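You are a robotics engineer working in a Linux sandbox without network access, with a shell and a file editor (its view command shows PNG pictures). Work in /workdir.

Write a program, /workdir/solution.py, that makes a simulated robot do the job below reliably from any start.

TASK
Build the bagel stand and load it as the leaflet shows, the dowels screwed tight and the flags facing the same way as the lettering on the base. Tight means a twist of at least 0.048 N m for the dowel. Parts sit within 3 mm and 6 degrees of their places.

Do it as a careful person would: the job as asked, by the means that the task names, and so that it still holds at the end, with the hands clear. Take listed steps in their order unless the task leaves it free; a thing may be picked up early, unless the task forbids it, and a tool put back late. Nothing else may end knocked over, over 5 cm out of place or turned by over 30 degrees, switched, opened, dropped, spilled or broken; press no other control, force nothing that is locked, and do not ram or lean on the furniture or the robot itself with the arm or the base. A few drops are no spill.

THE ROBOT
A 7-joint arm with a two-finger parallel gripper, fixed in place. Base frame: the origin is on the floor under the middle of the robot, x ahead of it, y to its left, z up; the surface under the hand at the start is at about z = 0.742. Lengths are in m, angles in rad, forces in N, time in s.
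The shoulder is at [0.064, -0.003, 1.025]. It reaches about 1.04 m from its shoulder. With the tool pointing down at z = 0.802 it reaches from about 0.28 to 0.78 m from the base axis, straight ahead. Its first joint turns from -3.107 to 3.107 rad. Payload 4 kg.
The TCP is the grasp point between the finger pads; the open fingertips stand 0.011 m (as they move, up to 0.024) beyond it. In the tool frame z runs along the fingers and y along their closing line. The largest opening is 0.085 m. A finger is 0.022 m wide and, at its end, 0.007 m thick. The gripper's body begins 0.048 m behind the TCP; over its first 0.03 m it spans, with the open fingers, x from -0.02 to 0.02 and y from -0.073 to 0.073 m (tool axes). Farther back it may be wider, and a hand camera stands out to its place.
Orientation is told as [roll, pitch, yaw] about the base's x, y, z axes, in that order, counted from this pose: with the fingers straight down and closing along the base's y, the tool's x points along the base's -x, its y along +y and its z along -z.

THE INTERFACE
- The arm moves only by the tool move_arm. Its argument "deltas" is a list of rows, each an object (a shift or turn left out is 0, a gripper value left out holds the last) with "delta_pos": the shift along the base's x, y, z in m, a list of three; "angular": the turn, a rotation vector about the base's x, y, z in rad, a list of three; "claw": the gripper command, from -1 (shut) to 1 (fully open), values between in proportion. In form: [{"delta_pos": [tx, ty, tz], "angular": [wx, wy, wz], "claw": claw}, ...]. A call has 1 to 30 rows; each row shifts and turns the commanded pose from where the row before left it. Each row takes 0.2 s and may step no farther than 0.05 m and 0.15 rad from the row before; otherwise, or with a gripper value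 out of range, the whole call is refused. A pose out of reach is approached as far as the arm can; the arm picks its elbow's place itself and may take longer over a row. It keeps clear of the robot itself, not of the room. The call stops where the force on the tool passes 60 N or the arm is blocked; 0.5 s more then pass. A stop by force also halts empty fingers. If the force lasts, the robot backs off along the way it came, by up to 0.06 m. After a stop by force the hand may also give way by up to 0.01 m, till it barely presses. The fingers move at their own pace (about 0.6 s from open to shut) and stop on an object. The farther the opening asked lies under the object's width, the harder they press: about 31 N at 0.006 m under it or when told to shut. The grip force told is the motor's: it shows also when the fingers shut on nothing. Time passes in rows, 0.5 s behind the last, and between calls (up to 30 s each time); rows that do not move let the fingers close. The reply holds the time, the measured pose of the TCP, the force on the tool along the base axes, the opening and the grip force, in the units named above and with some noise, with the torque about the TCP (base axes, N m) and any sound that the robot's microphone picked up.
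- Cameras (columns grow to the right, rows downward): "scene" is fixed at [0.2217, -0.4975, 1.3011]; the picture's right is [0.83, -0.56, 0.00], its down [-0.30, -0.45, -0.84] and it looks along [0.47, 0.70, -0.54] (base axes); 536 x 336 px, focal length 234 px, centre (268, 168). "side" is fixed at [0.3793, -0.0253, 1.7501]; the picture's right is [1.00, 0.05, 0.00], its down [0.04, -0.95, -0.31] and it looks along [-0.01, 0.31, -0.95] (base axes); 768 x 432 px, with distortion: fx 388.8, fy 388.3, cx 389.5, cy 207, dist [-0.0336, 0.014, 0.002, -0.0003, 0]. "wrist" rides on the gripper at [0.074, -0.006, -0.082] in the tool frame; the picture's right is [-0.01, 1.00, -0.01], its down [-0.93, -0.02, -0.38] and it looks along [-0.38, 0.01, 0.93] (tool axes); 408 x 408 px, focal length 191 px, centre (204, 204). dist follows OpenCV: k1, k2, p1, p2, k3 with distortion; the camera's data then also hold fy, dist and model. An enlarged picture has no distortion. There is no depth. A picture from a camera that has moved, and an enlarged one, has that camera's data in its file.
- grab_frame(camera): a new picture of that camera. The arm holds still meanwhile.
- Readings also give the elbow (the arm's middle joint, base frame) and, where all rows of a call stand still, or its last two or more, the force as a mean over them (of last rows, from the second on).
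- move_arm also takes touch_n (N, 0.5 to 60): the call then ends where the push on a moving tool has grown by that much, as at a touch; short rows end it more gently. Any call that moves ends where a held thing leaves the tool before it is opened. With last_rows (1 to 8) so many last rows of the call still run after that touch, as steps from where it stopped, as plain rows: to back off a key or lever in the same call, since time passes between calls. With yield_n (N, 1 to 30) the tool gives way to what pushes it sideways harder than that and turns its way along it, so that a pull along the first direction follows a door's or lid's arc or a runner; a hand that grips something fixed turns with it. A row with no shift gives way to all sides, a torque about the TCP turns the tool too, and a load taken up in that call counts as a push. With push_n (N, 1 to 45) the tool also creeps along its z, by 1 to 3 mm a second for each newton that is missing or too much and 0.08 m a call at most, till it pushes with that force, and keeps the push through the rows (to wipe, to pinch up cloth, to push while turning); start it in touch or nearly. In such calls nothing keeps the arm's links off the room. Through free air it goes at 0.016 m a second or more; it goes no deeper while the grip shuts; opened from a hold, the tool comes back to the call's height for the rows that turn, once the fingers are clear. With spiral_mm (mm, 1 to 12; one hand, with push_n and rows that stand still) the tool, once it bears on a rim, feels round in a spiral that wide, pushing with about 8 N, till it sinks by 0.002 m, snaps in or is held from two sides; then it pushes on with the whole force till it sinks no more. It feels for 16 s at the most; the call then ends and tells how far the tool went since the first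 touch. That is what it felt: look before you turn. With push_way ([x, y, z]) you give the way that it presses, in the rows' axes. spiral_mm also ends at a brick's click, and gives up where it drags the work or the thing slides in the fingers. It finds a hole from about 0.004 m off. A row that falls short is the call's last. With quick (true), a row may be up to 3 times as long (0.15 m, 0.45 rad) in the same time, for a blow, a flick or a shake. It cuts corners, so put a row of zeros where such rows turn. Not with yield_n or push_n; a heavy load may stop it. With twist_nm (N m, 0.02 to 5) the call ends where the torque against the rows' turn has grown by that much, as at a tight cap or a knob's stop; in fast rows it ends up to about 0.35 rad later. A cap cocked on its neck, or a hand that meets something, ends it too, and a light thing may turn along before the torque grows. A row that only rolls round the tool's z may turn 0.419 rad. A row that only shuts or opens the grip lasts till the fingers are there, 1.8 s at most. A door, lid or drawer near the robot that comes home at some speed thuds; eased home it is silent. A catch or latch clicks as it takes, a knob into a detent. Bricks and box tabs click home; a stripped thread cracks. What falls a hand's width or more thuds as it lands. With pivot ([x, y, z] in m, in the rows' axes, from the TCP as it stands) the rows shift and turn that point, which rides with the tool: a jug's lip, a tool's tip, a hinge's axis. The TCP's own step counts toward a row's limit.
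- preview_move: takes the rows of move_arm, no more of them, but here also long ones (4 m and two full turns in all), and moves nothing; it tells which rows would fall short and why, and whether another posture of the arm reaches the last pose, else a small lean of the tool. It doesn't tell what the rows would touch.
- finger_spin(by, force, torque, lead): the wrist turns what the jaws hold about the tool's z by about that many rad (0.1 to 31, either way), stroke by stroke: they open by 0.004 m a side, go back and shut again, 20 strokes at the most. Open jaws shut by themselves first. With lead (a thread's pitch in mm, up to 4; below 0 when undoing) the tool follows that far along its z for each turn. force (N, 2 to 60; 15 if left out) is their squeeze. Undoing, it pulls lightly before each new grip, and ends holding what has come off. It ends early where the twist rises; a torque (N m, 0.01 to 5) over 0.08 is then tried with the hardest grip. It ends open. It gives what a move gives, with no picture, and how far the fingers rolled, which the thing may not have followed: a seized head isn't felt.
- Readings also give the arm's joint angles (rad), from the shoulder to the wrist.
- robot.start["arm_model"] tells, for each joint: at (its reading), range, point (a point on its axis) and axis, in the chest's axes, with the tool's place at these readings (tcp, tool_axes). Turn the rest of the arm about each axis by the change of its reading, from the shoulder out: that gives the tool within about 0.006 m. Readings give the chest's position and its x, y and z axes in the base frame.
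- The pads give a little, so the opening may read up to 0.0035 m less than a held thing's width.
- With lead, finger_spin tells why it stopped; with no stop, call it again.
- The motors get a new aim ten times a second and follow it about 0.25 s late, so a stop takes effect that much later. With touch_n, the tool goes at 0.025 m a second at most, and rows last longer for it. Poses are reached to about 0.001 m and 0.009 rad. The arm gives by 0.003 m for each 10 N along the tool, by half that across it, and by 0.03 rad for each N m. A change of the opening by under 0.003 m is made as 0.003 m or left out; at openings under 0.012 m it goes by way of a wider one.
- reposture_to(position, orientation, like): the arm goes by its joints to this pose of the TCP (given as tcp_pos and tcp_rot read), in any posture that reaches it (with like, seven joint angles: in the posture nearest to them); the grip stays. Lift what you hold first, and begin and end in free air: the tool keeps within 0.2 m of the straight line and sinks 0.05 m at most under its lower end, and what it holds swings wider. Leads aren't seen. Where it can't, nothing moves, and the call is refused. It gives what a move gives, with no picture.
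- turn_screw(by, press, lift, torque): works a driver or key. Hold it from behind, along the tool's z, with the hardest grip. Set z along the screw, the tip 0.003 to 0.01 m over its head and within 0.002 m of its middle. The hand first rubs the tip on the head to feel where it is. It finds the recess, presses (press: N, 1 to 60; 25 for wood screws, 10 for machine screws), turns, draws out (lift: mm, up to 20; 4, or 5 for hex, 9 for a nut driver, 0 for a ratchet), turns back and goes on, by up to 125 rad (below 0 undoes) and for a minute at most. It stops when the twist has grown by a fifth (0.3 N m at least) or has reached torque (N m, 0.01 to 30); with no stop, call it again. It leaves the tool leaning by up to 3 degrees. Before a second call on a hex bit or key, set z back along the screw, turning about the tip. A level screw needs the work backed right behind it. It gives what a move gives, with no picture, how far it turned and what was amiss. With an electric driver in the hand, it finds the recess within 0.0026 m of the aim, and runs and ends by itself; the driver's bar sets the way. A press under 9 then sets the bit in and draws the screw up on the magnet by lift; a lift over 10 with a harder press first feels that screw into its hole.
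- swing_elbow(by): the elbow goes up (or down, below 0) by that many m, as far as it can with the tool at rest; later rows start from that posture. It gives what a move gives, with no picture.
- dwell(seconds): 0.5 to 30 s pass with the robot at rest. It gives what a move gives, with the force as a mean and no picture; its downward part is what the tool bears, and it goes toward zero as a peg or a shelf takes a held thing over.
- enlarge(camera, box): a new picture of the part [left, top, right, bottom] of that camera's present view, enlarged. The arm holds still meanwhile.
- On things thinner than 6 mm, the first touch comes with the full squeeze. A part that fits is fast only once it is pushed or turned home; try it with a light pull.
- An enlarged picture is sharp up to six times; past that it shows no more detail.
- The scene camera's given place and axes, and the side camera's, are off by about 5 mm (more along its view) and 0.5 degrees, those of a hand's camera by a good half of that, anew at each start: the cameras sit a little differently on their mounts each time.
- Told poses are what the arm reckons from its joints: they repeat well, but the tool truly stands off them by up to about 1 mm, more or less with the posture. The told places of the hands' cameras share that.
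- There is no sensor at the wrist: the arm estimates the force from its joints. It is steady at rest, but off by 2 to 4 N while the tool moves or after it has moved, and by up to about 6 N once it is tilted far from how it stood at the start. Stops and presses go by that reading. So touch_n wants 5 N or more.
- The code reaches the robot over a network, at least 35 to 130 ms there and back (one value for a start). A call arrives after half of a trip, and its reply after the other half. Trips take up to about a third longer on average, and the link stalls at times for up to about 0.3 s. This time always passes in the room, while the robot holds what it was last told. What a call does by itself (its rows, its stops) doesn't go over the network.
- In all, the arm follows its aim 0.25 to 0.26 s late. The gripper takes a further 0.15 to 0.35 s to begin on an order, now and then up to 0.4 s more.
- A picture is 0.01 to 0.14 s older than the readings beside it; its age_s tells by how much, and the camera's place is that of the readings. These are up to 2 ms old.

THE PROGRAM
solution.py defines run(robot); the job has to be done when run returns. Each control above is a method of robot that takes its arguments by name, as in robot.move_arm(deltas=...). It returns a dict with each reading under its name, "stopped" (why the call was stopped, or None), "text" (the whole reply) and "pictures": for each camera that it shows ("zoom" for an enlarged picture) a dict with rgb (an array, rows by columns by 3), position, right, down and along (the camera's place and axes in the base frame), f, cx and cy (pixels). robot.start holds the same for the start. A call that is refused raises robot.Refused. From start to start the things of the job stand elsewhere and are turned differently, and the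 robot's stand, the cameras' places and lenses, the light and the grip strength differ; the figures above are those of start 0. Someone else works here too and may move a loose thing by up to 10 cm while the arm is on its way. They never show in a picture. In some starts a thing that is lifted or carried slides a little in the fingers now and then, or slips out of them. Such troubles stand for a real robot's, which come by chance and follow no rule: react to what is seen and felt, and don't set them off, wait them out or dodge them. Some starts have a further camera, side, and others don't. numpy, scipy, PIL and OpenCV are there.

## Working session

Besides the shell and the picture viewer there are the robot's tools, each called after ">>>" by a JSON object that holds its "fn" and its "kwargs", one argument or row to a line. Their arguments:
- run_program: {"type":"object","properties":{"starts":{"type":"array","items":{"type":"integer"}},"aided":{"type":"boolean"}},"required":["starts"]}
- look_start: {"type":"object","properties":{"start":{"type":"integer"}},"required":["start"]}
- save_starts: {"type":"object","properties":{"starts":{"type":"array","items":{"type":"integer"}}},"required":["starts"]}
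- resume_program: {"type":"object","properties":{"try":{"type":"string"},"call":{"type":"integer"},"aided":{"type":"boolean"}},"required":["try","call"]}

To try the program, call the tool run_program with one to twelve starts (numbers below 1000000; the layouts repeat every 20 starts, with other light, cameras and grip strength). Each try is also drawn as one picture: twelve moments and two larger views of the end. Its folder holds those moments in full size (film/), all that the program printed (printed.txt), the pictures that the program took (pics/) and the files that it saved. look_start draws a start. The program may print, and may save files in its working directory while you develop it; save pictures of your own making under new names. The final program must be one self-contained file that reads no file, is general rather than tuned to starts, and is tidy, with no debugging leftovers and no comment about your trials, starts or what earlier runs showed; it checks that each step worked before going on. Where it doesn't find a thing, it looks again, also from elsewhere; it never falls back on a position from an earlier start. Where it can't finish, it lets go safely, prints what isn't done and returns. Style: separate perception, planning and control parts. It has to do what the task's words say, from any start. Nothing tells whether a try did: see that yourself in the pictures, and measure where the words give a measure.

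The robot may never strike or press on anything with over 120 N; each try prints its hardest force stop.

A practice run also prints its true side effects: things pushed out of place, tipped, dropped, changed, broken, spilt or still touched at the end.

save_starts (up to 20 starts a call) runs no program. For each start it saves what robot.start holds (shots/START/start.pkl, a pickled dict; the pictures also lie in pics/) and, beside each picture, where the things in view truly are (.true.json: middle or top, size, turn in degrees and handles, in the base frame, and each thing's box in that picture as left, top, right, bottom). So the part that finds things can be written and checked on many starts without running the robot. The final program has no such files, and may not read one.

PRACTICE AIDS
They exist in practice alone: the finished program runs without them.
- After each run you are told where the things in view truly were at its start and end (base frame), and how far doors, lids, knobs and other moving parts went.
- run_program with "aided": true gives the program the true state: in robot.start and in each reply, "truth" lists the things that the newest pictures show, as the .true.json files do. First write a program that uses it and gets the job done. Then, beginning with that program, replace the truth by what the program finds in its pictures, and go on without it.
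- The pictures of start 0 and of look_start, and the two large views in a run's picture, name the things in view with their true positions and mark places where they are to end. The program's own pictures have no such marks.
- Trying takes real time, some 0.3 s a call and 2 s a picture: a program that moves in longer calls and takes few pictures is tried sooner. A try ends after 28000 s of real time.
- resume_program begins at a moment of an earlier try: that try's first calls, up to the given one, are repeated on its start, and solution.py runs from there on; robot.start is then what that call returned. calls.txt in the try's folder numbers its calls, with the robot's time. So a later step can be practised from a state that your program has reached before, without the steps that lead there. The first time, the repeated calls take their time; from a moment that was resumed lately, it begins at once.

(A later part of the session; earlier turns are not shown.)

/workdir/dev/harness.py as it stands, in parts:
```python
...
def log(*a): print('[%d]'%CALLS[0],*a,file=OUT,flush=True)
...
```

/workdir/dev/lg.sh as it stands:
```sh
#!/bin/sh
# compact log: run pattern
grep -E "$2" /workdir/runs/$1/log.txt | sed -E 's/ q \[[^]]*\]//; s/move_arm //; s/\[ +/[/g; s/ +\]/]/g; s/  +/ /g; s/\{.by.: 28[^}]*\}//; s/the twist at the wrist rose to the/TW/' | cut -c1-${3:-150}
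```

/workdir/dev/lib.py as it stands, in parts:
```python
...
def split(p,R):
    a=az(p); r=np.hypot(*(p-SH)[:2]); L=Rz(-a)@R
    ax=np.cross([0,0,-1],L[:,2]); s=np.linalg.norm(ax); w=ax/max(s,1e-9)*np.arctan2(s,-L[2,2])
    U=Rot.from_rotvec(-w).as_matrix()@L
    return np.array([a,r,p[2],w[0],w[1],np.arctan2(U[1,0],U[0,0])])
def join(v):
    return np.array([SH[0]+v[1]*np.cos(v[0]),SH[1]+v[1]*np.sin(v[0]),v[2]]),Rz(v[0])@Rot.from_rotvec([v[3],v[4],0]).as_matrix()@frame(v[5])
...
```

```bash
cd /workdir && ls runs/020_start19 | head; cat runs/020_start19/printed.txt | tail -20; dev/lg.sh 020_start19 'squeeze|CHOSE|take|let_go' 130 | tail -110
```

```text
calls.txt
d.pkl
film
film.png
log.txt
pics
printed.txt
solution.py
x.pkl
done 8 cpu 30 [305] SETBACK take the part isn't in the hand; [305] CRASH  File "solution.py", line 1636, in build
    self.do(steps)
    ~~~~~~~^^^^^^^
  File "solution.py", line 1685, in g
    try: r=f(self,*a,**k)
           ~^^^^^^^^^^^^^
  File "solution.py", line 1621, in do
    self.take(part, grip, views)
    ~~~~~~~~~^^^^^^^^^^^^^^^^^^^
  File "solution.py", line 1685, in g
    try: r=f(self,*a,**k)
           ~^^^^^^^^^^^^^
  File "solution.py", line 1518, in take
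    raise Setback("the part isn't in the hand")
<run_path>.Setback: the part isn't in the hand

[122] swing_elbow take 0 {'by': 0.060761242462603504} t400 [0.2315 0.6752 0.9238] F [-2.8 -0.9 0.8] op 0.0326 0.0N 
[123] pic 42 take
[123] fit take dowel beech m 1.00 d [0.1 -0.1 0.2] rot [0.1 0. 0.] [0.2323 0.6767 0.8816]
[124] take 2 t401 [0.231 0.6746 0.9127] F [-1.9 -2.5 0.7] op 0.0326 0.1N 
[125] take 11 {'touch_n': 7} t404 [0.2307 0.6752 0.8741] F [-0.6 -0.6 1.4] op 0.0326 0.2N 
[126] take 1 t405 [0.2308 0.6752 0.8743] F [-0.4 -0.7 1.5] op 0.0116 86.8N 
[127] take 2 t406 [0.2308 0.6752 0.8743] F [-0.5 -0.8 1.6] op 0.0116 86.8N 
[128] take 7 t408 [0.2305 0.6748 0.9242] F [-0.1 -1.2 0.5] op 0.0116 86.7N 
[135] let_go 1 t420 [0.4313 0.3572 0.8898] F [-0.5 -1.3 0.1] op 0.0258 0.0N 
[152] CHOSE white collar on the left [0.2748 0.3728 0.7402] m 0.95 lean 0.65 w 0.053 op 0.067 skew 0.0
[153] take 1 t554 [0.2823 0.3978 0.9813] F [-1.6 -0.4 0.9] op 0.0666 0.1N 
[154] take 22 t559 [0.2749 0.3696 0.8069] F [-3.2 -2.5 1.4] op 0.0666 0.1N 
[155] swing_elbow take 0 {'by': 0.05724957363890837} t564 [0.275 0.3697 0.8072] F [-3.5 -2.3 1.4] op 0.0666 0.1N 
[156] pic 48 take
[156] fit take collar white m 0.92 d [-0.2 0.1 0.1] rot [0. 0. 0.] [0.2746 0.3729 0.7404]
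[157] take 2 t566 [0.2754 0.3689 0.7969] F [-1.9 -1.3 0.3] op 0.0666 0.0N 
[158] take 11 {'touch_n': 7} t568 [0.2763 0.3686 0.7584] F [-2.4 -1.7 1.5] op 0.0666 0.1N 
[159] take 1 t570 [0.2763 0.3685 0.7584] F [-2.3 -2.3 1.5] op 0.0524 48.7N 
[160] take 2 t571 [0.2763 0.3685 0.7584] F [-2.4 -1.8 1.8] op 0.0524 48.3N 
[161] take 7 t573 [0.276 0.3682 0.8079] F [-3.9 -1.6 -1.6] op 0.0524 48.1N 
[167] let_go 1 t590 [0.3644 0.519 0.8009] F [-1.8 -3.3 1.] op 0.0626 0.0N 
[168] let_go 2 t591 [0.3644 0.5189 0.8008] F [-1.8 -3.2 1.] op 0.0626 0.0N 
[176] CHOSE white collar on the middle [0.0988 0.4587 0.7402] m 0.94 lean 0.65 w 0.053 op 0.067 skew 0.0
[177] take 1 t609 [0.1328 0.3939 0.9614] F [-2.6 -2.4 0.6] op 0.0673 0.1N 
[178] take 2 t610 [0.1328 0.3939 0.9614] F [-2.6 -2.5 0.5] op 0.0673 0.1N 
[179] take 8 t614 [0.0953 0.4565 0.8074] F [-2.3 -3.4 0.7] op 0.0673 0.0N 
[180] swing_elbow take 0 {'by': 0.03332898743993107} t616 [0.0956 0.4562 0.8077] F [-1.6 -3.4 0.5] op 0.0673 0.1N 
[181] pic 53 take
[181] fit take collar white m 1.00 d [-0.2 0.1 0.1] rot [0. 0. 0.] [0.0987 0.4588 0.7403]
[182] take 2 t616 [0.0953 0.455 0.797] F [-3.4 -2.3 2.1] op 0.0673 0.0N 
[183] take 11 {'touch_n': 7} t619 [0.0959 0.456 0.7569] F [-2.7 -2. 2.1] op 0.0673 0.1N 
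[184] take 1 t621 [0.0959 0.4559 0.757] F [-2.8 -2.3 2.3] op 0.0513 31.7N 
[185] take 2 t622 [0.0959 0.4559 0.757] F [-2.9 -2.4 2.1] op 0.0513 31.8N 
[186] take 7 t623 [0.0954 0.4563 0.8076] F [-3.2 -4.3 -0.3] op 0.0513 32.2N 
[195] let_go 1 t643 [0.3979 0.4374 0.8005] F [-1.8 -0.9 1.2] op 0.0626 0.1N 
[196] let_go 2 t644 [0.3979 0.4374 0.8005] F [-1.8 -0.6 1.1] op 0.0626 0.0N 
[203] CHOSE white collar on the right [0.5526 0.1322 0.7402] m 0.96 lean 0.65 w 0.053 op 0.067 skew 0.0
[204] take 1 t657 [0.4472 0.1705 0.9622] F [-2.8 -1.7 0.9] op 0.0673 0.0N 
[205] take 2 t658 [0.4472 0.1705 0.9622] F [-2.9 -1.8 0.9] op 0.0673 0.0N 
[206] take 11 t661 [0.549 0.1335 0.8069] F [-1.3 0.4 2.4] op 0.0673 0.1N 
[207] swing_elbow take 0 {'by': 0.060037711191610055} t666 [0.5491 0.1334 0.8071] F [-2.5 -1.9 2.8] op 0.0673 0.1N 
[208] pic 58 take
[208] fit take collar white m 1.00 d [0.1 -0.1 0.2] rot [0. 0. 0.] [0.5528 0.1321 0.7404]
[209] take 2 t667 [0.5482 0.1335 0.7975] F [-3.2 -1.9 0.5] op 0.0673 0.1N 
[210] take 12 {'touch_n': 7} t670 [0.5483 0.1334 0.7577] F [-1.3 -1.1 1.9] op 0.0673 0.0N 
[211] take 1 t671 [0.5483 0.1334 0.7579] F [-1.5 -1.1 1.9] op 0.0513 32.0N 
[212] take 2 t672 [0.5483 0.1335 0.7579] F [-1.5 -1. 2.] op 0.0513 31.6N 
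[213] take 7 t674 [0.5484 0.1339 0.8084] F [-1.6 -1.5 1.2] op 0.0513 31.7N 
[219] let_go 1 t689 [0.4305 0.3557 0.8005] F [-3.3 -2.4 0.9] op 0.0619 0.1N 
[226] CHOSE brown bagel on the middle [0.3354 0.2082 0.7435] m 1.00 lean 0.65 w 0.057 op 0.071 skew 0.0
[227] take 1 t704 [0.3706 0.2156 0.9861] F [-1.5 -1. 1.9] op 0.0711 0.0N 
[228] take 2 t705 [0.3705 0.2156 0.9861] F [-1.7 -1.1 1.8] op 0.0711 0.0N 
[229] take 10 t708 [0.3366 0.2042 0.8068] F [-2. -1.5 0.5] op 0.0711 0.0N 
[230] pic 63 take
[230] fit take bagel brown m 0.96 d [0.4 0.1 0.1] rot [0. 0. 0.] [0.3358 0.2083 0.7436]
[231] take 2 t708 [0.3367 0.2043 0.7964] F [-1. -0.4 0.9] op 0.0711 0.1N 
[232] take 11 {'touch_n': 7} t711 [0.3369 0.2047 0.7565] F [-3.2 -0.2 0.7] op 0.0711 0.1N 
[233] squeeze_softly 1 t712 [0.3369 0.2047 0.7567] F [-3.3 -0.3 1.] op 0.0564 1.9N 
[234] squeeze_softly 1 t713 [0.3369 0.2047 0.7567] F [-3.2 -0.5 0.9] op 0.0612 0.2N 
[235] squeeze_softly 1 t714 [0.3369 0.2047 0.7569] F [-3.3 -0.2 1.5] op 0.0561 2.4N 
[236] squeeze_softly 2 t715 [0.3369 0.2047 0.7569] F [-3.2 -0.4 1.7] op 0.0561 2.9N 
[237] squeeze_softly 1 t716 [0.3369 0.2047 0.7569] F [-3.2 -0.3 0.9] op 0.0605 0.1N 
[238] squeeze_softly 1 t718 [0.3371 0.2048 0.7572] F [-3.1 -0.1 1.7] op 0.0551 3.5N 
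[239] squeeze_softly 2 t718 [0.3371 0.2048 0.7572] F [-3.2 0. 1.8] op 0.0551 3.4N 
[240] take 7 t720 [0.3373 0.2042 0.8057] F [-3.2 -1.7 -1.2] op 0.0551 3.8N 
[248] let_go 1 t738 [0.3953 0.4374 0.8025] F [-2.3 -2.2 1.4] op 0.0660 0.1N 
[255] CHOSE golden bagel on the left [0.4523 0.1475 0.7434] m 0.93 lean 0.80 w 0.057 op 0.071 skew 0.0
[256] take 1 t755 [0.3782 0.1961 0.9658] F [-1.9 -0.4 2.3] op 0.0707 0.2N 
[257] take 16 t758 [0.4503 0.1422 0.8057] F [-0.9 -2.2 0.8] op 0.0707 0.0N 
[258] swing_elbow take 0 {'by': 0.10640292149450536} t763 [0.4512 0.1421 0.8058] F [-1.7 -2.9 1.1] op 0.0707 0.1N 
[259] pic 68 take
[259] fit take bagel golden m 0.82 d [-0.8 -1.2 0.1] rot [0. 0. 0.] [0.4515 0.1463 0.7434]
[260] take 2 t764 [0.449 0.14 0.7957] F [-1.1 -1.5 -0.4] op 0.0707 0.1N 
[261] take 12 {'touch_n': 7} t767 [0.4508 0.1402 0.7564] F [-1.9 -2.1 0.5] op 0.0707 0.1N 
[262] squeeze_softly 1 t768 [0.4508 0.1403 0.7565] F [-2. -2.3 1.] op 0.0564 0.4N 
[263] squeeze_softly 1 t769 [0.4508 0.1403 0.7565] F [-1.8 -2.2 0.8] op 0.0612 0.0N 
[264] squeeze_softly 2 t770 [0.4508 0.1402 0.7565] F [-2. -2.3 0.8] op 0.0612 0.5N 
[265] squeeze_softly 1 t772 [0.4507 0.1403 0.7568] F [-2. -2.5 1.9] op 0.0544 5.5N 
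[266] take 7 t774 [0.4506 0.1403 0.8062] F [-2.3 -3.1 0.6] op 0.0544 5.8N 
[273] let_go 1 t798 [0.3617 0.5184 0.8094] F [-1.4 -2.9 1.6] op 0.0660 0.1N 
[280] CHOSE lime bagel on the right [0.547 0.2487 0.7434] m 1.00 lean 0.65 w 0.057 op 0.071 skew 0.0
[281] take 1 t812 [0.476 0.2938 0.9667] F [-2.7 -0.8 1.] op 0.0707 0.0N 
[282] take 13 t815 [0.5456 0.2445 0.8061] F [-1.9 -1.7 -0.3] op 0.0711 0.0N 
[283] swing_elbow take 0 {'by': 0.08668578637706237} t820 [0.5455 0.2447 0.8063] F [-1.2 -2. -0.7] op 0.0707 0.2N 
[284] pic 73 take
[284] fit take bagel lime m 1.00 d [-0.2 0.4 0.1] rot [0. 0. 0.] [0.5468 0.2491 0.7435]
[285] take 2 t821 [0.5457 0.245 0.7964] F [-1.5 -3.1 2.8] op 0.0707 0.0N 
[286] take 11 {'touch_n': 7} t824 [0.546 0.2454 0.756] F [-0.7 -2.3 0.8] op 0.0707 0.1N 
[287] squeeze_softly 1 t825 [0.5461 0.2454 0.7561] F [-0.5 -2.1 0.9] op 0.0561 0.4N 
[288] squeeze_softly 1 t826 [0.5461 0.2454 0.756] F [-0.8 -2.3 0.7] op 0.0612 0.2N 
[289] squeeze_softly 2 t827 [0.5461 0.2454 0.7561] F [-0.8 -2.3 0.8] op 0.0612 0.0N 
[290] squeeze_softly 1 t828 [0.5462 0.2454 0.7563] F [-0.5 -2.4 1.3] op 0.0537 5.2N 
[291] squeeze_softly 2 t829 [0.5462 0.2454 0.7563] F [-0.6 -2.3 1.7] op 0.0537 6.0N 
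[292] squeeze_softly 1 t830 [0.5461 0.2453 0.7562] F [-0.7 -2.5 0.8] op 0.0615 0.1N 
[293] squeeze_softly 1 t831 [0.5462 0.2453 0.7563] F [-0.6 -2.3 0.8] op 0.0558 1.1N 
[294] squeeze_softly 2 t832 [0.5461 0.2453 0.7563] F [-0.5 -2.4 0.9] op 0.0558 0.9N 
[295] squeeze_softly 1 t833 [0.5461 0.2453 0.7563] F [-0.6 -2.4 0.8] op 0.0605 0.0N 
[296] squeeze_softly 2 t834 [0.5462 0.2453 0.7563] F [-0.6 -2.3 0.7] op 0.0605 0.0N 
[297] squeeze_softly 1 t835 [0.546 0.2453 0.7566] F [-0.3 -2.4 1.5] op 0.0530 7.6N 
[298] squeeze_softly 2 t836 [0.5459 0.2454 0.7566] F [-0.5 -2.5 1.5] op 0.0530 8.2N 
[299] squeeze_softly 1 t838 [0.5459 0.2453 0.7565] F [-0.7 -2.6 0.6] op 0.0619 0.0N 
[300] squeeze_softly 1 t839 [0.5459 0.2454 0.7566] F [-0.6 -2.2 1.] op 0.0561 0.2N 
[301] squeeze_softly 2 t840 [0.5459 0.2453 0.7566] F [-0.5 -2.1 0.8] op 0.0561 0.1N 
[302] squeeze_softly 1 t840 [0.5459 0.2453 0.7565] F [-0.6 -2.3 0.6] op 0.0598 0.2N 
[303] squeeze_softly 1 t842 [0.5459 0.2453 0.7567] F [-0.4 -2.2 1.1] op 0.0544 3.0N 
[304] squeeze_softly 2 t843 [0.5459 0.2453 0.7567] F [-0.3 -2.1 1.2] op 0.0544 3.1N 
[305] squeeze_softly 1 t844 [0.5456 0.2451 0.7561] F [-0.5 -3.1 0.7] op 0.0592 0.1N 
[305] NOTE SETBACK take the part isn't in the hand
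 self.take(part, grip, views)
 File "solution.py", line 1518, in take
```

```bash
cd /workdir && sed -n '228,242p' runs/020_start19/calls.txt | cut -c1-200; cat > /tmp/a.py <<'E'
import re
L=open('runs/020_start19/log.txt').read().split('\n')
ops={}
for l in L:
    m=re.match(r'\[(\d+)\] move_arm.* op ([\d.]+) ([\d.]+)N',l)
    if m: ops[int(m[1])]=(float(m[2]),float(m[3]))
for l in open('runs/020_start19/calls.txt'):
    m=re.match(r'\s*(\d+).*claw.: (-?[\d.e-]+)',l)
    if m and int(m[1]) in ops:
        c=(float(m[2])+1)/2*85; o,f=ops[int(m[1])]
        print(m[1],'%.2f %.1f %.2f %.1f'%(c,o*1e3,o*1e3-c,f),end=' | ')
E
python3 /tmp/a.py
```

```text
228 704.9 s move_arm
229 707.5 s move_arm
230 707.5 s enlarge
231 708.5 s move_arm
232 711.3 s move_arm
233 712.4 s move_arm
234 713.4 s move_arm
235 714.3 s move_arm
236 715.2 s move_arm
237 716.4 s move_arm
238 717.5 s move_arm
239 718.5 s move_arm
240 720.5 s move_arm
241 725.1 s move_arm
242 725.1 s enlarge
```

```bash
cd /workdir && cat > solution.py <<'E'
import numpy as np
def run(robot):
    cl=lambda w: 2*w/85-1
    out=[]
    for rep in range(2):
        for c in np.arange(57,53.4,-0.25):
            o=robot.move_arm(deltas=[dict(claw=cl(c+(4,8)[rep])),dict(claw=cl(c))])
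            r=[(o['opening'],o['finger_force'])]
            for k in range(3):
                o=robot.dwell(seconds=0.5); r.append((o['opening'],o['finger_force']))
            print('%.2f'%c,' '.join('%.1f/%.1f'%(a*1e3,b) for a,b in r))
    print(o['text'])
E
```

```text
(no output)
```

>>> {"fn": "resume_program", "kwargs": {
  "try": "020_start19",
  "call": 286
}}

```text
start 19: the program ran to its end; ended at 964 s after 120 calls; force stops 0; side effects: bs bagel21 broken; the hand isn't clear of bs bagel21; picture: runs/021_start19/film.png
truly, at the start (base frame, m): collar middle [0.274, 0.373, 0.74], turned 70.0 degrees; plain mini bagel middle [0.494, 0.033, 0.743], turned -2.0 degrees; plain mini bagel middle [0.197, 0.545, 0.743], turned -143.0 degrees; plain mini bagel middle [0.452, 0.147, 0.743], turned -59.0 degrees; plain flag middle [0.583, 0.415, 0.758], turned 58.0 degrees; collar middle [0.098, 0.459, 0.74], turned 88.0 degrees; cocoa mini bagel middle [0.336, 0.209, 0.743], turned -51.0 degrees; cocoa mini bagel middle [0.195, 0.448, 0.743], turned -6.0 degrees; green tea flag middle [0.575, 0.307, 0.758], turned -147.0 degrees; collar middle [0.553, 0.133, 0.74], turned 1.0 degrees; green tea mini bagel middle [0.521, 0.446, 0.743], turned -155.0 degrees; green tea mini bagel middle [0.547, 0.25, 0.743], turned -111.0 degrees; green tea mini bagel middle [0.117, 0.639, 0.743], turned 53.0 degrees; cocoa flag middle [0.658, 0.267, 0.758], turned -37.0 degrees; dowel middle [0.228, 0.678, 0.81], turned -117.0 degrees; dowel middle [0.271, 0.656, 0.81], turned -117.0 degrees
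truly, at the end (base frame, m): collar middle [0.368, 0.522, 0.769], turned 1.0 degrees; plain mini bagel middle [0.494, 0.033, 0.743], turned -2.0 degrees; plain mini bagel middle [0.197, 0.545, 0.743], turned -143.0 degrees; plain mini bagel middle [0.367, 0.523, 0.788], turned -99.0 degrees; plain flag middle [0.583, 0.415, 0.758], turned 58.0 degrees; collar middle [0.4, 0.44, 0.769], turned 82.0 degrees; cocoa mini bagel middle [0.399, 0.441, 0.788], turned -119.0 degrees; cocoa mini bagel middle [0.195, 0.448, 0.743], turned -6.0 degrees; green tea flag middle [0.575, 0.307, 0.758], turned -147.0 degrees; collar middle [0.433, 0.359, 0.769], turned 66.0 degrees; green tea mini bagel middle [0.521, 0.446, 0.743], turned -155.0 degrees; green tea mini bagel middle [0.548, 0.251, 0.743], turned -109.0 degrees; green tea mini bagel middle [0.117, 0.639, 0.743], turned 53.0 degrees; cocoa flag middle [0.658, 0.267, 0.758], turned -37.0 degrees; dowel middle [0.433, 0.358, 0.822], turned 51.0 degrees; dowel middle [0.4, 0.44, 0.822], turned 39.0 degrees
57.00 56.8/0.0 56.8/0.1 56.8/0.1 56.8/0.0
56.75 56.8/0.0 56.8/0.2 56.8/0.1 56.8/0.0
56.50 56.8/0.2 56.8/0.1 56.8/0.0 56.8/0.0
56.25 56.4/0.2 56.4/0.1 56.4/0.0 56.4/0.0
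56.00 56.1/0.7 56.1/0.5 56.1/1.1 56.1/0.5
55.75 56.4/0.1 56.4/0.1 56.4/0.1 56.4/0.0
55.50 56.1/0.0 56.1/0.4 56.1/0.1 56.1/0.1
55.25 55.8/0.6 55.8/1.0 55.8/0.8 55.8/1.0
55.00 55.8/0.8 55.8/0.8 55.8/0.9 55.8/1.4
54.75 55.1/1.7 55.1/1.5 55.1/1.2 55.1/1.2
54.50 55.1/1.3 55.1/0.9 55.1/1.1 55.1/0.9
54.25 53.7/5.8 53.7/6.5 53.7/6.0 53.7/5.7
54.00 54.4/3.2 54.4/3.0 54.4/2.6 54.4/2.7
53.75 54.7/7.8 54.4/0.0 54.4/0.0 54.4/0.1
53.50 53.7/0.0 53.7/0.1 53.7/0.0 53.7/0.1
57.00 57.5/0.1 57.5/0.1 57.5/0.0 57.5/0.0
56.75 56.8/0.1 56.8/0.0 56.8/0.1 56.8/0.0
56.50 56.8/0.1 56.8/0.1 56.8/0.1 56.8/0.1
56.25 56.8/0.1 56.8/0.1 56.8/0.1 56.8/0.1
56.00 55.8/0.1 55.8/0.0 56.1/0.0 55.8/0.1
55.75 56.4/0.1 56.4/0.0 56.4/0.1 56.4/0.1
55.50 55.1/0.1 55.1/0.0 55.1/0.0 55.1/0.0
55.25 55.1/0.0 55.1/0.1 55.1/0.2 55.1/0.0
55.00 55.1/0.1 55.1/0.1 55.1/0.4 55.1/0.1
54.75 55.1/0.3 55.1/0.0 55.1/0.1 55.1/0.1
54.50 54.4/0.1 54.1/0.1 54.4/0.1 54.1/0.2
54.25 54.1/0.0 54.4/0.0 54.4/0.0 54.4/0.2
54.00 54.4/0.1 54.4/0.0 54.4/0.0 54.4/0.0
53.75 54.1/0.1 54.1/0.1 54.1/0.0 54.1/0.0
53.50 53.0/0.1 53.0/0.7 53.0/0.0 53.0/0.2
clock: 964.2
tcp_pos: [0.5461, 0.2454, 0.7557]
tcp_rot: [0.0, 0.646, -1.831]
force: [-1.6, -2.6, 0.6]
mean force: [-1.64, -2.54, 0.74]
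ft_torque: [0.15, -0.22, -0.02]
opening: 0.053
finger_force: 0.2
joint angles: [-0.138, 0.939, -0.426, 1.862, -1.066, 0.302, 2.244]
elbow: [0.3941, -0.052, 1.2748]
chest position: [-0.0001, -0.0001, 1.0248]
chest axes: [[1.0, 0.0, 0.0], [0.0, 1.0, 0.0], [0.0, 0.0, 1.0]]
```

View /workdir/runs/021_start19/film.png

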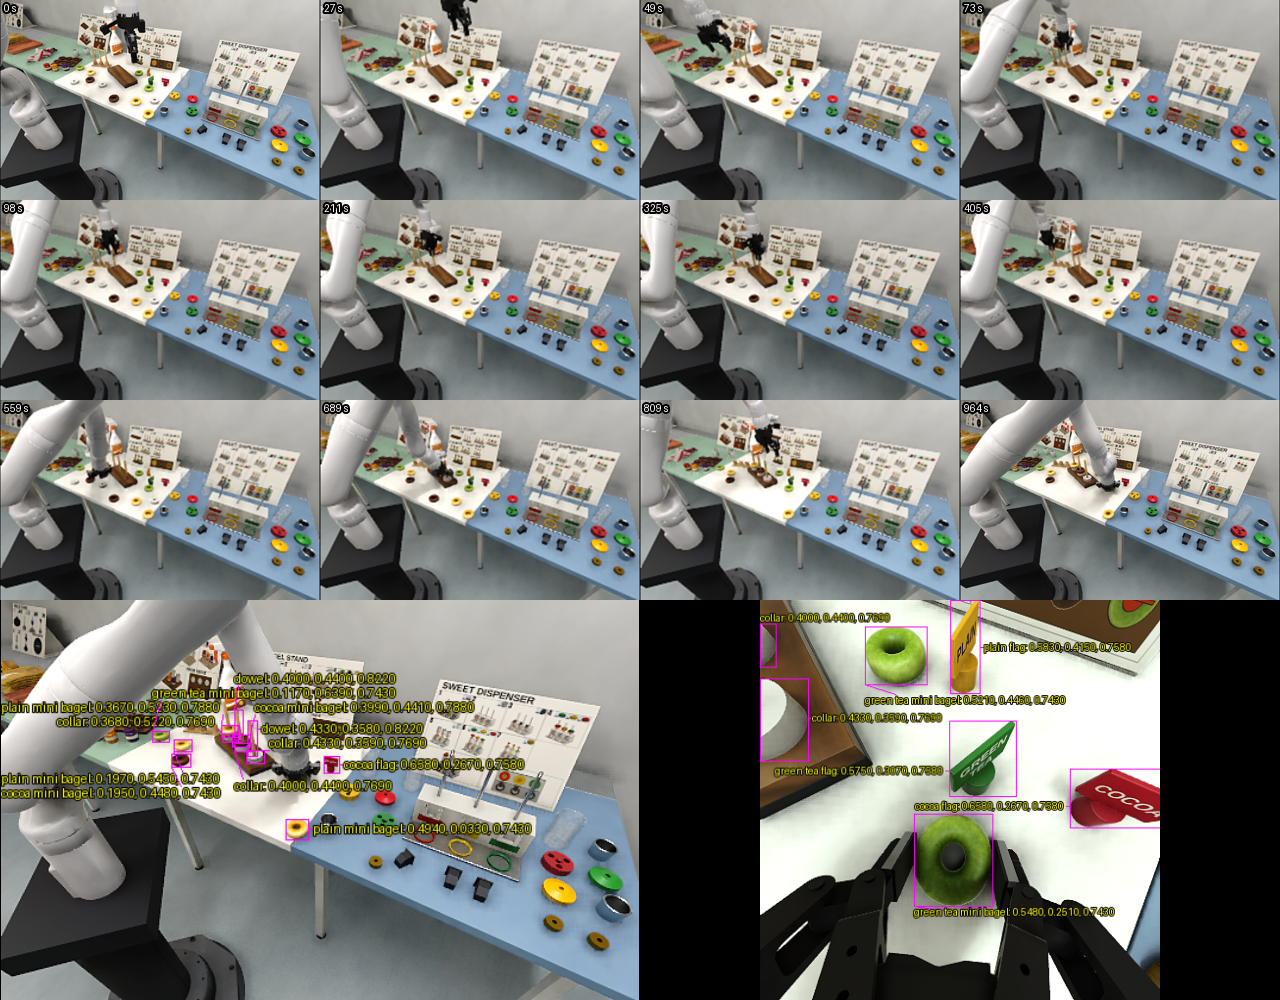

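```bash
cd /workdir && cat > solution.py <<'E'
import numpy as np
def run(robot):
    cl=lambda w: 2*w/85-1
    z=0
    for c in np.arange(55.5,51,-0.1):
        a=robot.move_arm(deltas=[dict(claw=cl(61))])
        o=robot.move_arm(deltas=[dict(claw=cl(c))])
        p=robot.dwell(seconds=0.5)
        print('%.1f'%c,'%.1f/%.1f %.1f/%.1f %.1f/%.1f'%(a['opening']*1e3,a['finger_force'],o['opening']*1e3,o['finger_force'],p['opening']*1e3,p['finger_force']),'%.1f'%(o['clock']-a['clock']),[ (k,o[k]) for k in o if 'sound' in k] or '')
        z=z+1 if c<54 and p['finger_force']<0.5 else 0
        if z>1: break
E
```

```text
(no output)
```

>>> {"fn": "resume_program", "kwargs": {
  "try": "020_start19",
  "call": 286
}}

```text
start 19: the program ran to its end; ended at 880 s after 51 calls; force stops 0; side effects: bs bagel21 broken; the hand isn't clear of bs bagel21; picture: runs/022_start19/film.png
truly, at the start (base frame, m): collar middle [0.274, 0.373, 0.74], turned 70.0 degrees; plain mini bagel middle [0.494, 0.033, 0.743], turned -2.0 degrees; plain mini bagel middle [0.197, 0.545, 0.743], turned -143.0 degrees; plain mini bagel middle [0.452, 0.147, 0.743], turned -59.0 degrees; plain flag middle [0.583, 0.415, 0.758], turned 58.0 degrees; collar middle [0.098, 0.459, 0.74], turned 88.0 degrees; cocoa mini bagel middle [0.336, 0.209, 0.743], turned -51.0 degrees; cocoa mini bagel middle [0.195, 0.448, 0.743], turned -6.0 degrees; green tea flag middle [0.575, 0.307, 0.758], turned -147.0 degrees; collar middle [0.553, 0.133, 0.74], turned 1.0 degrees; green tea mini bagel middle [0.521, 0.446, 0.743], turned -155.0 degrees; green tea mini bagel middle [0.547, 0.25, 0.743], turned -111.0 degrees; green tea mini bagel middle [0.117, 0.639, 0.743], turned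 53.0 degrees; cocoa flag middle [0.658, 0.267, 0.758], turned -37.0 degrees; dowel middle [0.228, 0.678, 0.81], turned -117.0 degrees; dowel middle [0.271, 0.656, 0.81], turned -117.0 degrees
truly, at the end (base frame, m): collar middle [0.368, 0.522, 0.769], turned 1.0 degrees; plain mini bagel middle [0.494, 0.033, 0.743], turned -2.0 degrees; plain mini bagel middle [0.197, 0.545, 0.743], turned -143.0 degrees; plain mini bagel middle [0.367, 0.523, 0.788], turned -99.0 degrees; plain flag middle [0.583, 0.415, 0.758], turned 58.0 degrees; collar middle [0.4, 0.44, 0.769], turned 82.0 degrees; cocoa mini bagel middle [0.399, 0.441, 0.788], turned -119.0 degrees; cocoa mini bagel middle [0.195, 0.448, 0.743], turned -6.0 degrees; green tea flag middle [0.575, 0.307, 0.758], turned -147.0 degrees; collar middle [0.433, 0.359, 0.769], turned 66.0 degrees; green tea mini bagel middle [0.521, 0.446, 0.743], turned -155.0 degrees; green tea mini bagel middle [0.548, 0.252, 0.743], turned -107.0 degrees; green tea mini bagel middle [0.117, 0.639, 0.743], turned 53.0 degrees; cocoa flag middle [0.658, 0.267, 0.758], turned -37.0 degrees; dowel middle [0.433, 0.358, 0.822], turned 51.0 degrees; dowel middle [0.4, 0.44, 0.822], turned 39.0 degrees
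55.5 61.2/0.0 56.1/1.3 56.1/0.8 1.2 
55.4 61.2/0.2 56.1/0.7 56.1/0.6 1.1 
55.3 61.2/0.0 55.8/1.1 55.1/1.3 1.1 
55.2 61.2/0.1 55.8/0.9 55.8/1.0 1.2 
55.1 61.5/0.2 55.8/0.7 55.8/0.4 1.0 
55.0 61.5/0.1 55.8/1.1 55.8/0.9 1.1 
54.9 61.5/0.2 54.7/2.5 54.7/1.7 1.1 
54.8 60.9/0.2 55.1/1.7 55.1/1.3 1.0 
54.7 61.2/0.1 55.1/1.4 55.1/1.4 0.9 
54.6 61.2/0.0 55.1/1.8 55.1/1.4 1.2 
54.5 61.2/0.1 54.7/2.3 54.7/2.2 1.1 
54.4 61.5/0.0 54.7/2.4 54.7/1.9 1.2 
54.3 60.9/0.0 53.7/5.2 53.7/6.2 0.9 
54.2 61.2/0.1 54.7/1.9 54.7/1.7 1.1 
54.1 61.5/0.1 54.1/0.1 54.1/0.0 1.6 
54.0 61.2/0.1 54.1/0.1 54.1/0.0 1.0 
53.9 61.2/0.0 54.1/0.0 54.1/0.1 1.0
```

```bash
cd /workdir && cat > solution.py <<'E'
import numpy as np
def run(robot):
    cl=lambda w: 2*w/85-1
    p=robot.preview_move(deltas=[dict(delta_pos=[0,0,0.001])]); print([k for k in p])
    for i in range(16):
        a=robot.move_arm(deltas=[dict(claw=cl(70))]*2)
        o=robot.move_arm(deltas=[dict(claw=cl(63),delta_pos=[0,0,0.0002*(-1)**i])])
        r=[o]
        for k in range(7):
            r.append(robot.preview_move(deltas=[dict(delta_pos=[0,0,0.001])]) if 'opening' in p else robot.enlarge(camera='wrist',box=[0,0,20,20]))
        print(' '.join('%.2f:%.1f/%.1f'%(x.get('clock',0)-a['clock'],x.get('opening',0)*1e3,x.get('finger_force',0)) for x in r))
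        if 'opening' not in r[-1]: print(r[-1]['text']); print(robot.grab_frame(camera='wrist')['text']); break
E
```

```text
(no output)
```

>>> {"fn": "resume_program", "kwargs": {
  "try": "020_start19",
  "call": 286
}}

```text
start 19: the program ran to its end; ended at 826 s after 11 calls; force stops 0; side effects: the hand isn't clear of bs bagel21; picture: runs/023_start19/film.png
truly, at the start (base frame, m): collar middle [0.274, 0.373, 0.74], turned 70.0 degrees; plain mini bagel middle [0.494, 0.033, 0.743], turned -2.0 degrees; plain mini bagel middle [0.197, 0.545, 0.743], turned -143.0 degrees; plain mini bagel middle [0.452, 0.147, 0.743], turned -59.0 degrees; plain flag middle [0.583, 0.415, 0.758], turned 58.0 degrees; collar middle [0.098, 0.459, 0.74], turned 88.0 degrees; cocoa mini bagel middle [0.336, 0.209, 0.743], turned -51.0 degrees; cocoa mini bagel middle [0.195, 0.448, 0.743], turned -6.0 degrees; green tea flag middle [0.575, 0.307, 0.758], turned -147.0 degrees; collar middle [0.553, 0.133, 0.74], turned 1.0 degrees; green tea mini bagel middle [0.521, 0.446, 0.743], turned -155.0 degrees; green tea mini bagel middle [0.547, 0.25, 0.743], turned -111.0 degrees; green tea mini bagel middle [0.117, 0.639, 0.743], turned 53.0 degrees; cocoa flag middle [0.658, 0.267, 0.758], turned -37.0 degrees; dowel middle [0.228, 0.678, 0.81], turned -117.0 degrees; dowel middle [0.271, 0.656, 0.81], turned -117.0 degrees
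truly, at the end (base frame, m): collar middle [0.368, 0.522, 0.769], turned 1.0 degrees; plain mini bagel middle [0.494, 0.033, 0.743], turned -2.0 degrees; plain mini bagel middle [0.197, 0.545, 0.743], turned -143.0 degrees; plain mini bagel middle [0.367, 0.523, 0.788], turned -99.0 degrees; plain flag middle [0.583, 0.415, 0.758], turned 58.0 degrees; collar middle [0.4, 0.44, 0.769], turned 82.0 degrees; cocoa mini bagel middle [0.399, 0.441, 0.788], turned -119.0 degrees; cocoa mini bagel middle [0.195, 0.448, 0.743], turned -6.0 degrees; green tea flag middle [0.575, 0.307, 0.758], turned -147.0 degrees; collar middle [0.433, 0.359, 0.769], turned 66.0 degrees; green tea mini bagel middle [0.521, 0.446, 0.743], turned -155.0 degrees; green tea mini bagel middle [0.547, 0.25, 0.743], turned -111.0 degrees; green tea mini bagel middle [0.117, 0.639, 0.743], turned 53.0 degrees; cocoa flag middle [0.658, 0.267, 0.758], turned -37.0 degrees; dowel middle [0.433, 0.358, 0.822], turned 51.0 degrees; dowel middle [0.4, 0.44, 0.822], turned 39.0 degrees
['stopped', 'text', 'every row is in reach', 'pictures']
1.10:63.2/0.1 -824.60:0.0/0.0 -824.60:0.0/0.0 -824.60:0.0/0.0 -824.60:0.0/0.0 -824.60:0.0/0.0 -824.60:0.0/0.0 -824.60:0.0/0.0
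16.00 times; it has an f, cx and cy of its own
taken
```

```bash
cd /workdir && cat > solution.py <<'E'
import numpy as np
def run(robot):
    cl=lambda w: 2*w/85-1
    robot.move_arm(deltas=[dict(delta_pos=[0,0,0.02])]*3)
    for hi in (61,70):
        R=[]
        for i in range(60):
            a=robot.move_arm(deltas=[dict(claw=cl(hi))]*2)
            o=robot.move_arm(deltas=[dict(claw=cl(54.5),delta_pos=[0,0,0.005*(-1)**i])])
            p=robot.dwell(seconds=0.5)
            R.append((o['clock']-a['clock'],o['opening']*1e3,o['finger_force'],p['opening']*1e3,p['finger_force']))
        R=np.array(R); print(hi,R[:,0].round(1).min(),R[:,0].round(1).max(),' '.join('%.1f/%.0f>%.1f'%tuple(r[1:4]) for r in R[np.argsort(R[:,1])]))
E
```

```text
(no output)
```

>>> {"fn": "resume_program", "kwargs": {
  "try": "020_start19",
  "call": 286
}}

```text
start 19: the program ran to its end; ended at 1257 s after 361 calls; force stops 0; side effects: none; picture: runs/024_start19/film.png
truly, at the start (base frame, m): collar middle [0.274, 0.373, 0.74], turned 70.0 degrees; plain mini bagel middle [0.494, 0.033, 0.743], turned -2.0 degrees; plain mini bagel middle [0.197, 0.545, 0.743], turned -143.0 degrees; plain mini bagel middle [0.452, 0.147, 0.743], turned -59.0 degrees; plain flag middle [0.583, 0.415, 0.758], turned 58.0 degrees; collar middle [0.098, 0.459, 0.74], turned 88.0 degrees; cocoa mini bagel middle [0.336, 0.209, 0.743], turned -51.0 degrees; cocoa mini bagel middle [0.195, 0.448, 0.743], turned -6.0 degrees; green tea flag middle [0.575, 0.307, 0.758], turned -147.0 degrees; collar middle [0.553, 0.133, 0.74], turned 1.0 degrees; green tea mini bagel middle [0.521, 0.446, 0.743], turned -155.0 degrees; green tea mini bagel middle [0.547, 0.25,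 0.743], turned -111.0 degrees; green tea mini bagel middle [0.117, 0.639, 0.743], turned 53.0 degrees; cocoa flag middle [0.658, 0.267, 0.758], turned -37.0 degrees; dowel middle [0.228, 0.678, 0.81], turned -117.0 degrees; dowel middle [0.271, 0.656, 0.81], turned -117.0 degrees
truly, at the end (base frame, m): collar middle [0.368, 0.522, 0.769], turned 1.0 degrees; plain mini bagel middle [0.494, 0.033, 0.743], turned -2.0 degrees; plain mini bagel middle [0.197, 0.545, 0.743], turned -143.0 degrees; plain mini bagel middle [0.367, 0.523, 0.788], turned -99.0 degrees; plain flag middle [0.583, 0.415, 0.758], turned 58.0 degrees; collar middle [0.4, 0.44, 0.769], turned 82.0 degrees; cocoa mini bagel middle [0.399, 0.441, 0.788], turned -119.0 degrees; cocoa mini bagel middle [0.195, 0.448, 0.743], turned -6.0 degrees; green tea flag middle [0.575, 0.307, 0.758], turned -147.0 degrees; collar middle [0.433, 0.359, 0.769], turned 66.0 degrees; green tea mini bagel middle [0.521, 0.446, 0.743], turned -155.0 degrees; green tea mini bagel middle [0.547, 0.25, 0.743], turned -111.0 degrees; green tea mini bagel middle [0.117, 0.639, 0.743], turned 53.0 degrees; cocoa flag middle [0.658, 0.267, 0.758], turned -37.0 degrees; dowel middle [0.433, 0.358, 0.822], turned 51.0 degrees; dowel middle [0.4, 0.44, 0.822], turned 39.0 degrees
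61 1.2 1.3 54.1/0>54.1 54.1/0>54.1 54.1/0>54.4 54.1/0>54.4 54.1/0>54.1 54.1/0>54.1 54.1/0>54.1 54.1/0>54.1 54.4/0>54.1 54.4/0>54.1 54.4/0>54.4 54.7/0>54.7 54.7/0>55.1 54.7/0>55.1 54.7/0>54.7 54.7/0>54.7 54.7/0>54.7 54.7/0>54.7 54.7/0>54.7 54.7/0>54.7 54.7/0>55.1 54.7/0>54.7 54.7/0>54.7 54.7/0>54.7 54.7/0>54.7 54.7/0>55.1 54.7/0>54.7 54.7/0>54.7 54.7/0>54.7 54.7/0>54.7 54.7/0>54.7 54.7/0>54.7 55.1/0>55.1 55.1/0>55.1 55.1/0>55.1 55.1/0>55.1 55.1/0>55.1 55.1/0>55.1 55.1/0>55.1 55.1/0>55.1 55.1/0>54.7 55.1/0>55.1 55.1/0>55.1 55.1/0>55.1 55.1/0>55.1 55.1/0>54.7 55.1/0>55.1 55.1/0>55.1 55.1/0>55.1 55.1/0>55.1 55.1/0>55.1 55.1/0>55.1 55.1/0>55.1 55.1/0>55.1 55.1/0>55.1 55.1/0>55.1 55.1/0>55.1 55.1/0>55.1 55.1/0>55.1 55.1/0>55.1
70 1.2 1.4 54.1/0>54.4 54.1/0>54.1 54.1/0>54.1 54.1/0>54.1 54.1/0>54.1 54.1/0>54.4 54.4/0>54.4 54.4/0>54.1 54.4/0>54.4 54.4/0>54.4 54.4/0>54.4 54.4/0>54.4 54.4/0>54.4 55.1/0>55.1 55.1/0>55.1 55.1/0>55.1 55.1/0>55.1 55.1/0>55.1 55.1/0>55.1 55.1/0>55.1 55.1/0>55.1 55.1/0>55.1 55.1/0>55.1 55.1/0>55.1 55.1/0>55.1 55.1/0>55.1 55.1/0>55.1 55.1/0>55.1 55.1/0>55.1 55.1/0>55.1 55.1/0>55.1 55.1/0>55.1 55.1/0>55.1 55.1/0>55.1 55.1/0>55.1 55.1/0>55.1 55.1/0>55.1 55.1/0>55.1 55.1/0>55.1 55.1/0>55.1 55.1/0>55.1 55.1/0>55.1 55.1/0>55.1 55.1/0>55.1 55.1/0>55.1 55.1/0>55.1 55.1/0>55.1 55.1/0>55.1 55.1/0>55.1 55.1/0>55.1 55.1/0>55.1 55.1/0>55.1 55.1/0>55.1 55.1/0>55.1 55.1/0>55.1 55.1/0>55.1 55.1/0>55.1 55.1/0>55.1 55.1/0>55.1 55.1/0>55.1
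```

```bash
cd /workdir && cat > solution.py <<'E'
import numpy as np
def run(robot):
    cl=lambda w: 2*w/85-1
    z=0
    for c in (54.9,54.6,54.3):
      R=[]
      for i in range(36):
        a=robot.move_arm(deltas=[dict(claw=cl(59))])
        o=robot.move_arm(deltas=[dict(claw=cl(c))])
        dt=o['clock']-a['clock']
        R.append('%.1f/%.1f'%(o['opening']*1e3-50,o['finger_force'])+('(%.1f)'%dt if dt>1.25 else ''))
        z=z+1 if o['finger_force']<0.35 else 0
        if z>2: break
      print(c,' '.join(R))
      if z>2: break
    robot.enlarge(camera='wrist',box=[120,180,280,340])
E
```

```text
(no output)
```

>>> {"fn": "resume_program", "kwargs": {
  "try": "020_start19",
  "call": 286
}}

```text
start 19: the program ran to its end; ended at 877 s after 47 calls; force stops 0; side effects: bs bagel21 is still touched; picture: runs/025_start19/film.png
truly, at the start (base frame, m): collar middle [0.274, 0.373, 0.74], turned 70.0 degrees; plain mini bagel middle [0.494, 0.033, 0.743], turned -2.0 degrees; plain mini bagel middle [0.197, 0.545, 0.743], turned -143.0 degrees; plain mini bagel middle [0.452, 0.147, 0.743], turned -59.0 degrees; plain flag middle [0.583, 0.415, 0.758], turned 58.0 degrees; collar middle [0.098, 0.459, 0.74], turned 88.0 degrees; cocoa mini bagel middle [0.336, 0.209, 0.743], turned -51.0 degrees; cocoa mini bagel middle [0.195, 0.448, 0.743], turned -6.0 degrees; green tea flag middle [0.575, 0.307, 0.758], turned -147.0 degrees; collar middle [0.553, 0.133, 0.74], turned 1.0 degrees; green tea mini bagel middle [0.521, 0.446, 0.743], turned -155.0 degrees; green tea mini bagel middle [0.547, 0.25, 0.743], turned -111.0 degrees; green tea mini bagel middle [0.117, 0.639, 0.743], turned 53.0 degrees; cocoa flag middle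 [0.658, 0.267, 0.758], turned -37.0 degrees; dowel middle [0.228, 0.678, 0.81], turned -117.0 degrees; dowel middle [0.271, 0.656, 0.81], turned -117.0 degrees
truly, at the end (base frame, m): collar middle [0.368, 0.522, 0.769], turned 1.0 degrees; plain mini bagel middle [0.494, 0.033, 0.743], turned -2.0 degrees; plain mini bagel middle [0.197, 0.545, 0.743], turned -143.0 degrees; plain mini bagel middle [0.367, 0.523, 0.788], turned -99.0 degrees; plain flag middle [0.583, 0.415, 0.758], turned 58.0 degrees; collar middle [0.4, 0.44, 0.769], turned 82.0 degrees; cocoa mini bagel middle [0.399, 0.441, 0.788], turned -119.0 degrees; cocoa mini bagel middle [0.195, 0.448, 0.743], turned -6.0 degrees; green tea flag middle [0.575, 0.307, 0.758], turned -147.0 degrees; collar middle [0.433, 0.359, 0.769], turned 66.0 degrees; green tea mini bagel middle [0.521, 0.446, 0.743], turned -155.0 degrees; green tea mini bagel middle [0.548, 0.25, 0.743], turned -108.0 degrees; green tea mini bagel middle [0.117, 0.639, 0.743], turned 53.0 degrees; cocoa flag middle [0.658, 0.267, 0.758], turned -37.0 degrees; dowel middle [0.433, 0.358, 0.822], turned 51.0 degrees; dowel middle [0.4, 0.44, 0.822], turned 39.0 degrees
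54.9 5.1/1.9(1.3) 5.8/0.7 5.8/1.2 5.8/0.6 5.8/1.3 5.1/2.1 5.1/0.8(1.3) 5.1/1.5(1.3) 5.8/1.0 5.8/1.1 5.8/0.3 5.8/0.8 4.7/1.6 5.1/1.2(1.3) 5.1/1.1 5.1/0.8 5.1/0.7 5.1/0.3 5.8/0.9 5.8/1.1 5.8/0.3 5.8/0.1 5.8/0.1
```

```bash
cd /workdir && cat > solution.py <<'E'
import numpy as np
def run(robot):
    cl=lambda w: 2*w/85-1
    o=robot.start
    for k in range(13):
      R=[]
      for c in np.arange(57.3,52.5,-0.35):
        o=robot.move_arm(deltas=[dict(claw=cl(c))])
        f=[o['finger_force']]
        if f[0]>0.3: f+=[robot.dwell(seconds=0.5)['finger_force'] for _ in range(2)]
        if np.mean(f)>0.3: R.append((o['opening']*1e3-50,np.mean(f)))
        a=robot.move_arm(deltas=[dict(claw=cl(63))])
        if np.mean(f)>2.3: break
      print(96-k*3.75,'%.2f'%c,' '.join('%.1f/%.1f'%r for r in sorted(R,reverse=True)))
      if not R: break
      robot.move_arm(deltas=[dict(angular=[0,0,-np.radians(3.75)])],pivot=list(np.array([0.547,0.25,0.743])-a['tcp_pos']))
E
```

```text
(no output)
```

>>> {"fn": "resume_program", "kwargs": {
  "try": "020_start19",
  "call": 286
}}

```text
start 19: the program ran to its end; ended at 1036 s after 197 calls; force stops 0; side effects: bs bagel21 broken; the hand isn't clear of bs bagel21; picture: runs/026_start19/film.png
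truly, at the start (base frame, m): collar middle [0.274, 0.373, 0.74], turned 70.0 degrees; plain mini bagel middle [0.494, 0.033, 0.743], turned -2.0 degrees; plain mini bagel middle [0.197, 0.545, 0.743], turned -143.0 degrees; plain mini bagel middle [0.452, 0.147, 0.743], turned -59.0 degrees; plain flag middle [0.583, 0.415, 0.758], turned 58.0 degrees; collar middle [0.098, 0.459, 0.74], turned 88.0 degrees; cocoa mini bagel middle [0.336, 0.209, 0.743], turned -51.0 degrees; cocoa mini bagel middle [0.195, 0.448, 0.743], turned -6.0 degrees; green tea flag middle [0.575, 0.307, 0.758], turned -147.0 degrees; collar middle [0.553, 0.133, 0.74], turned 1.0 degrees; green tea mini bagel middle [0.521, 0.446, 0.743], turned -155.0 degrees; green tea mini bagel middle [0.547, 0.25, 0.743], turned -111.0 degrees; green tea mini bagel middle [0.117, 0.639, 0.743], turned 53.0 degrees; cocoa flag middle [0.658, 0.267, 0.758], turned -37.0 degrees; dowel middle [0.228, 0.678, 0.81], turned -117.0 degrees; dowel middle [0.271, 0.656, 0.81], turned -117.0 degrees
truly, at the end (base frame, m): collar middle [0.368, 0.522, 0.769], turned 1.0 degrees; plain mini bagel middle [0.494, 0.033, 0.743], turned -2.0 degrees; plain mini bagel middle [0.197, 0.545, 0.743], turned -143.0 degrees; plain mini bagel middle [0.367, 0.523, 0.788], turned -99.0 degrees; plain flag middle [0.583, 0.415, 0.758], turned 58.0 degrees; collar middle [0.4, 0.44, 0.769], turned 82.0 degrees; cocoa mini bagel middle [0.399, 0.441, 0.788], turned -119.0 degrees; cocoa mini bagel middle [0.195, 0.448, 0.743], turned -6.0 degrees; green tea flag middle [0.575, 0.307, 0.758], turned -147.0 degrees; collar middle [0.433, 0.359, 0.769], turned 66.0 degrees; green tea mini bagel middle [0.521, 0.446,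 0.743], turned -155.0 degrees; green tea mini bagel middle [0.548, 0.251, 0.743], turned -114.0 degrees; green tea mini bagel middle [0.117, 0.639, 0.743], turned 53.0 degrees; cocoa flag middle [0.658, 0.267, 0.758], turned -37.0 degrees; dowel middle [0.433, 0.358, 0.822], turned 51.0 degrees; dowel middle [0.4, 0.44, 0.822], turned 39.0 degrees
96.0 54.50 6.1/0.7 5.1/1.5 5.1/0.9 4.7/2.4
92.25 53.10 4.7/1.1 4.4/0.7 4.1/1.4 4.1/1.4 3.7/3.0
88.5 52.75 5.8/0.5 4.7/1.0 4.7/0.7 4.7/0.7 4.4/1.2 4.1/1.6 3.7/2.3 3.0/3.3
84.75 53.80 5.1/1.1 5.1/0.8 5.1/0.8 4.7/2.2 4.1/3.5
81.0 54.85 6.1/0.9 6.1/0.6 5.8/1.6 -1.7/7.6
77.25 52.75
```

```bash
cd /workdir && cat > solution.py <<'E'
import numpy as np
def run(robot):
    cl=lambda w: 2*w/85-1
    for c in np.arange(53.4,51.3,-0.2):
      R=[]
      for k in range(14):
        o=robot.move_arm(deltas=[dict(claw=cl(c))]*2)
        p=robot.dwell(seconds=0.5)
        R.append(((o['finger_force']+p['finger_force'])/2,(o['opening']+p['opening'])*500-50))
        a=robot.move_arm(deltas=[dict(claw=cl(59))])
      print('%.1f'%c,' '.join('%.1f@%.1f'%r for r in sorted(R)))
E
```

```text
(no output)
```

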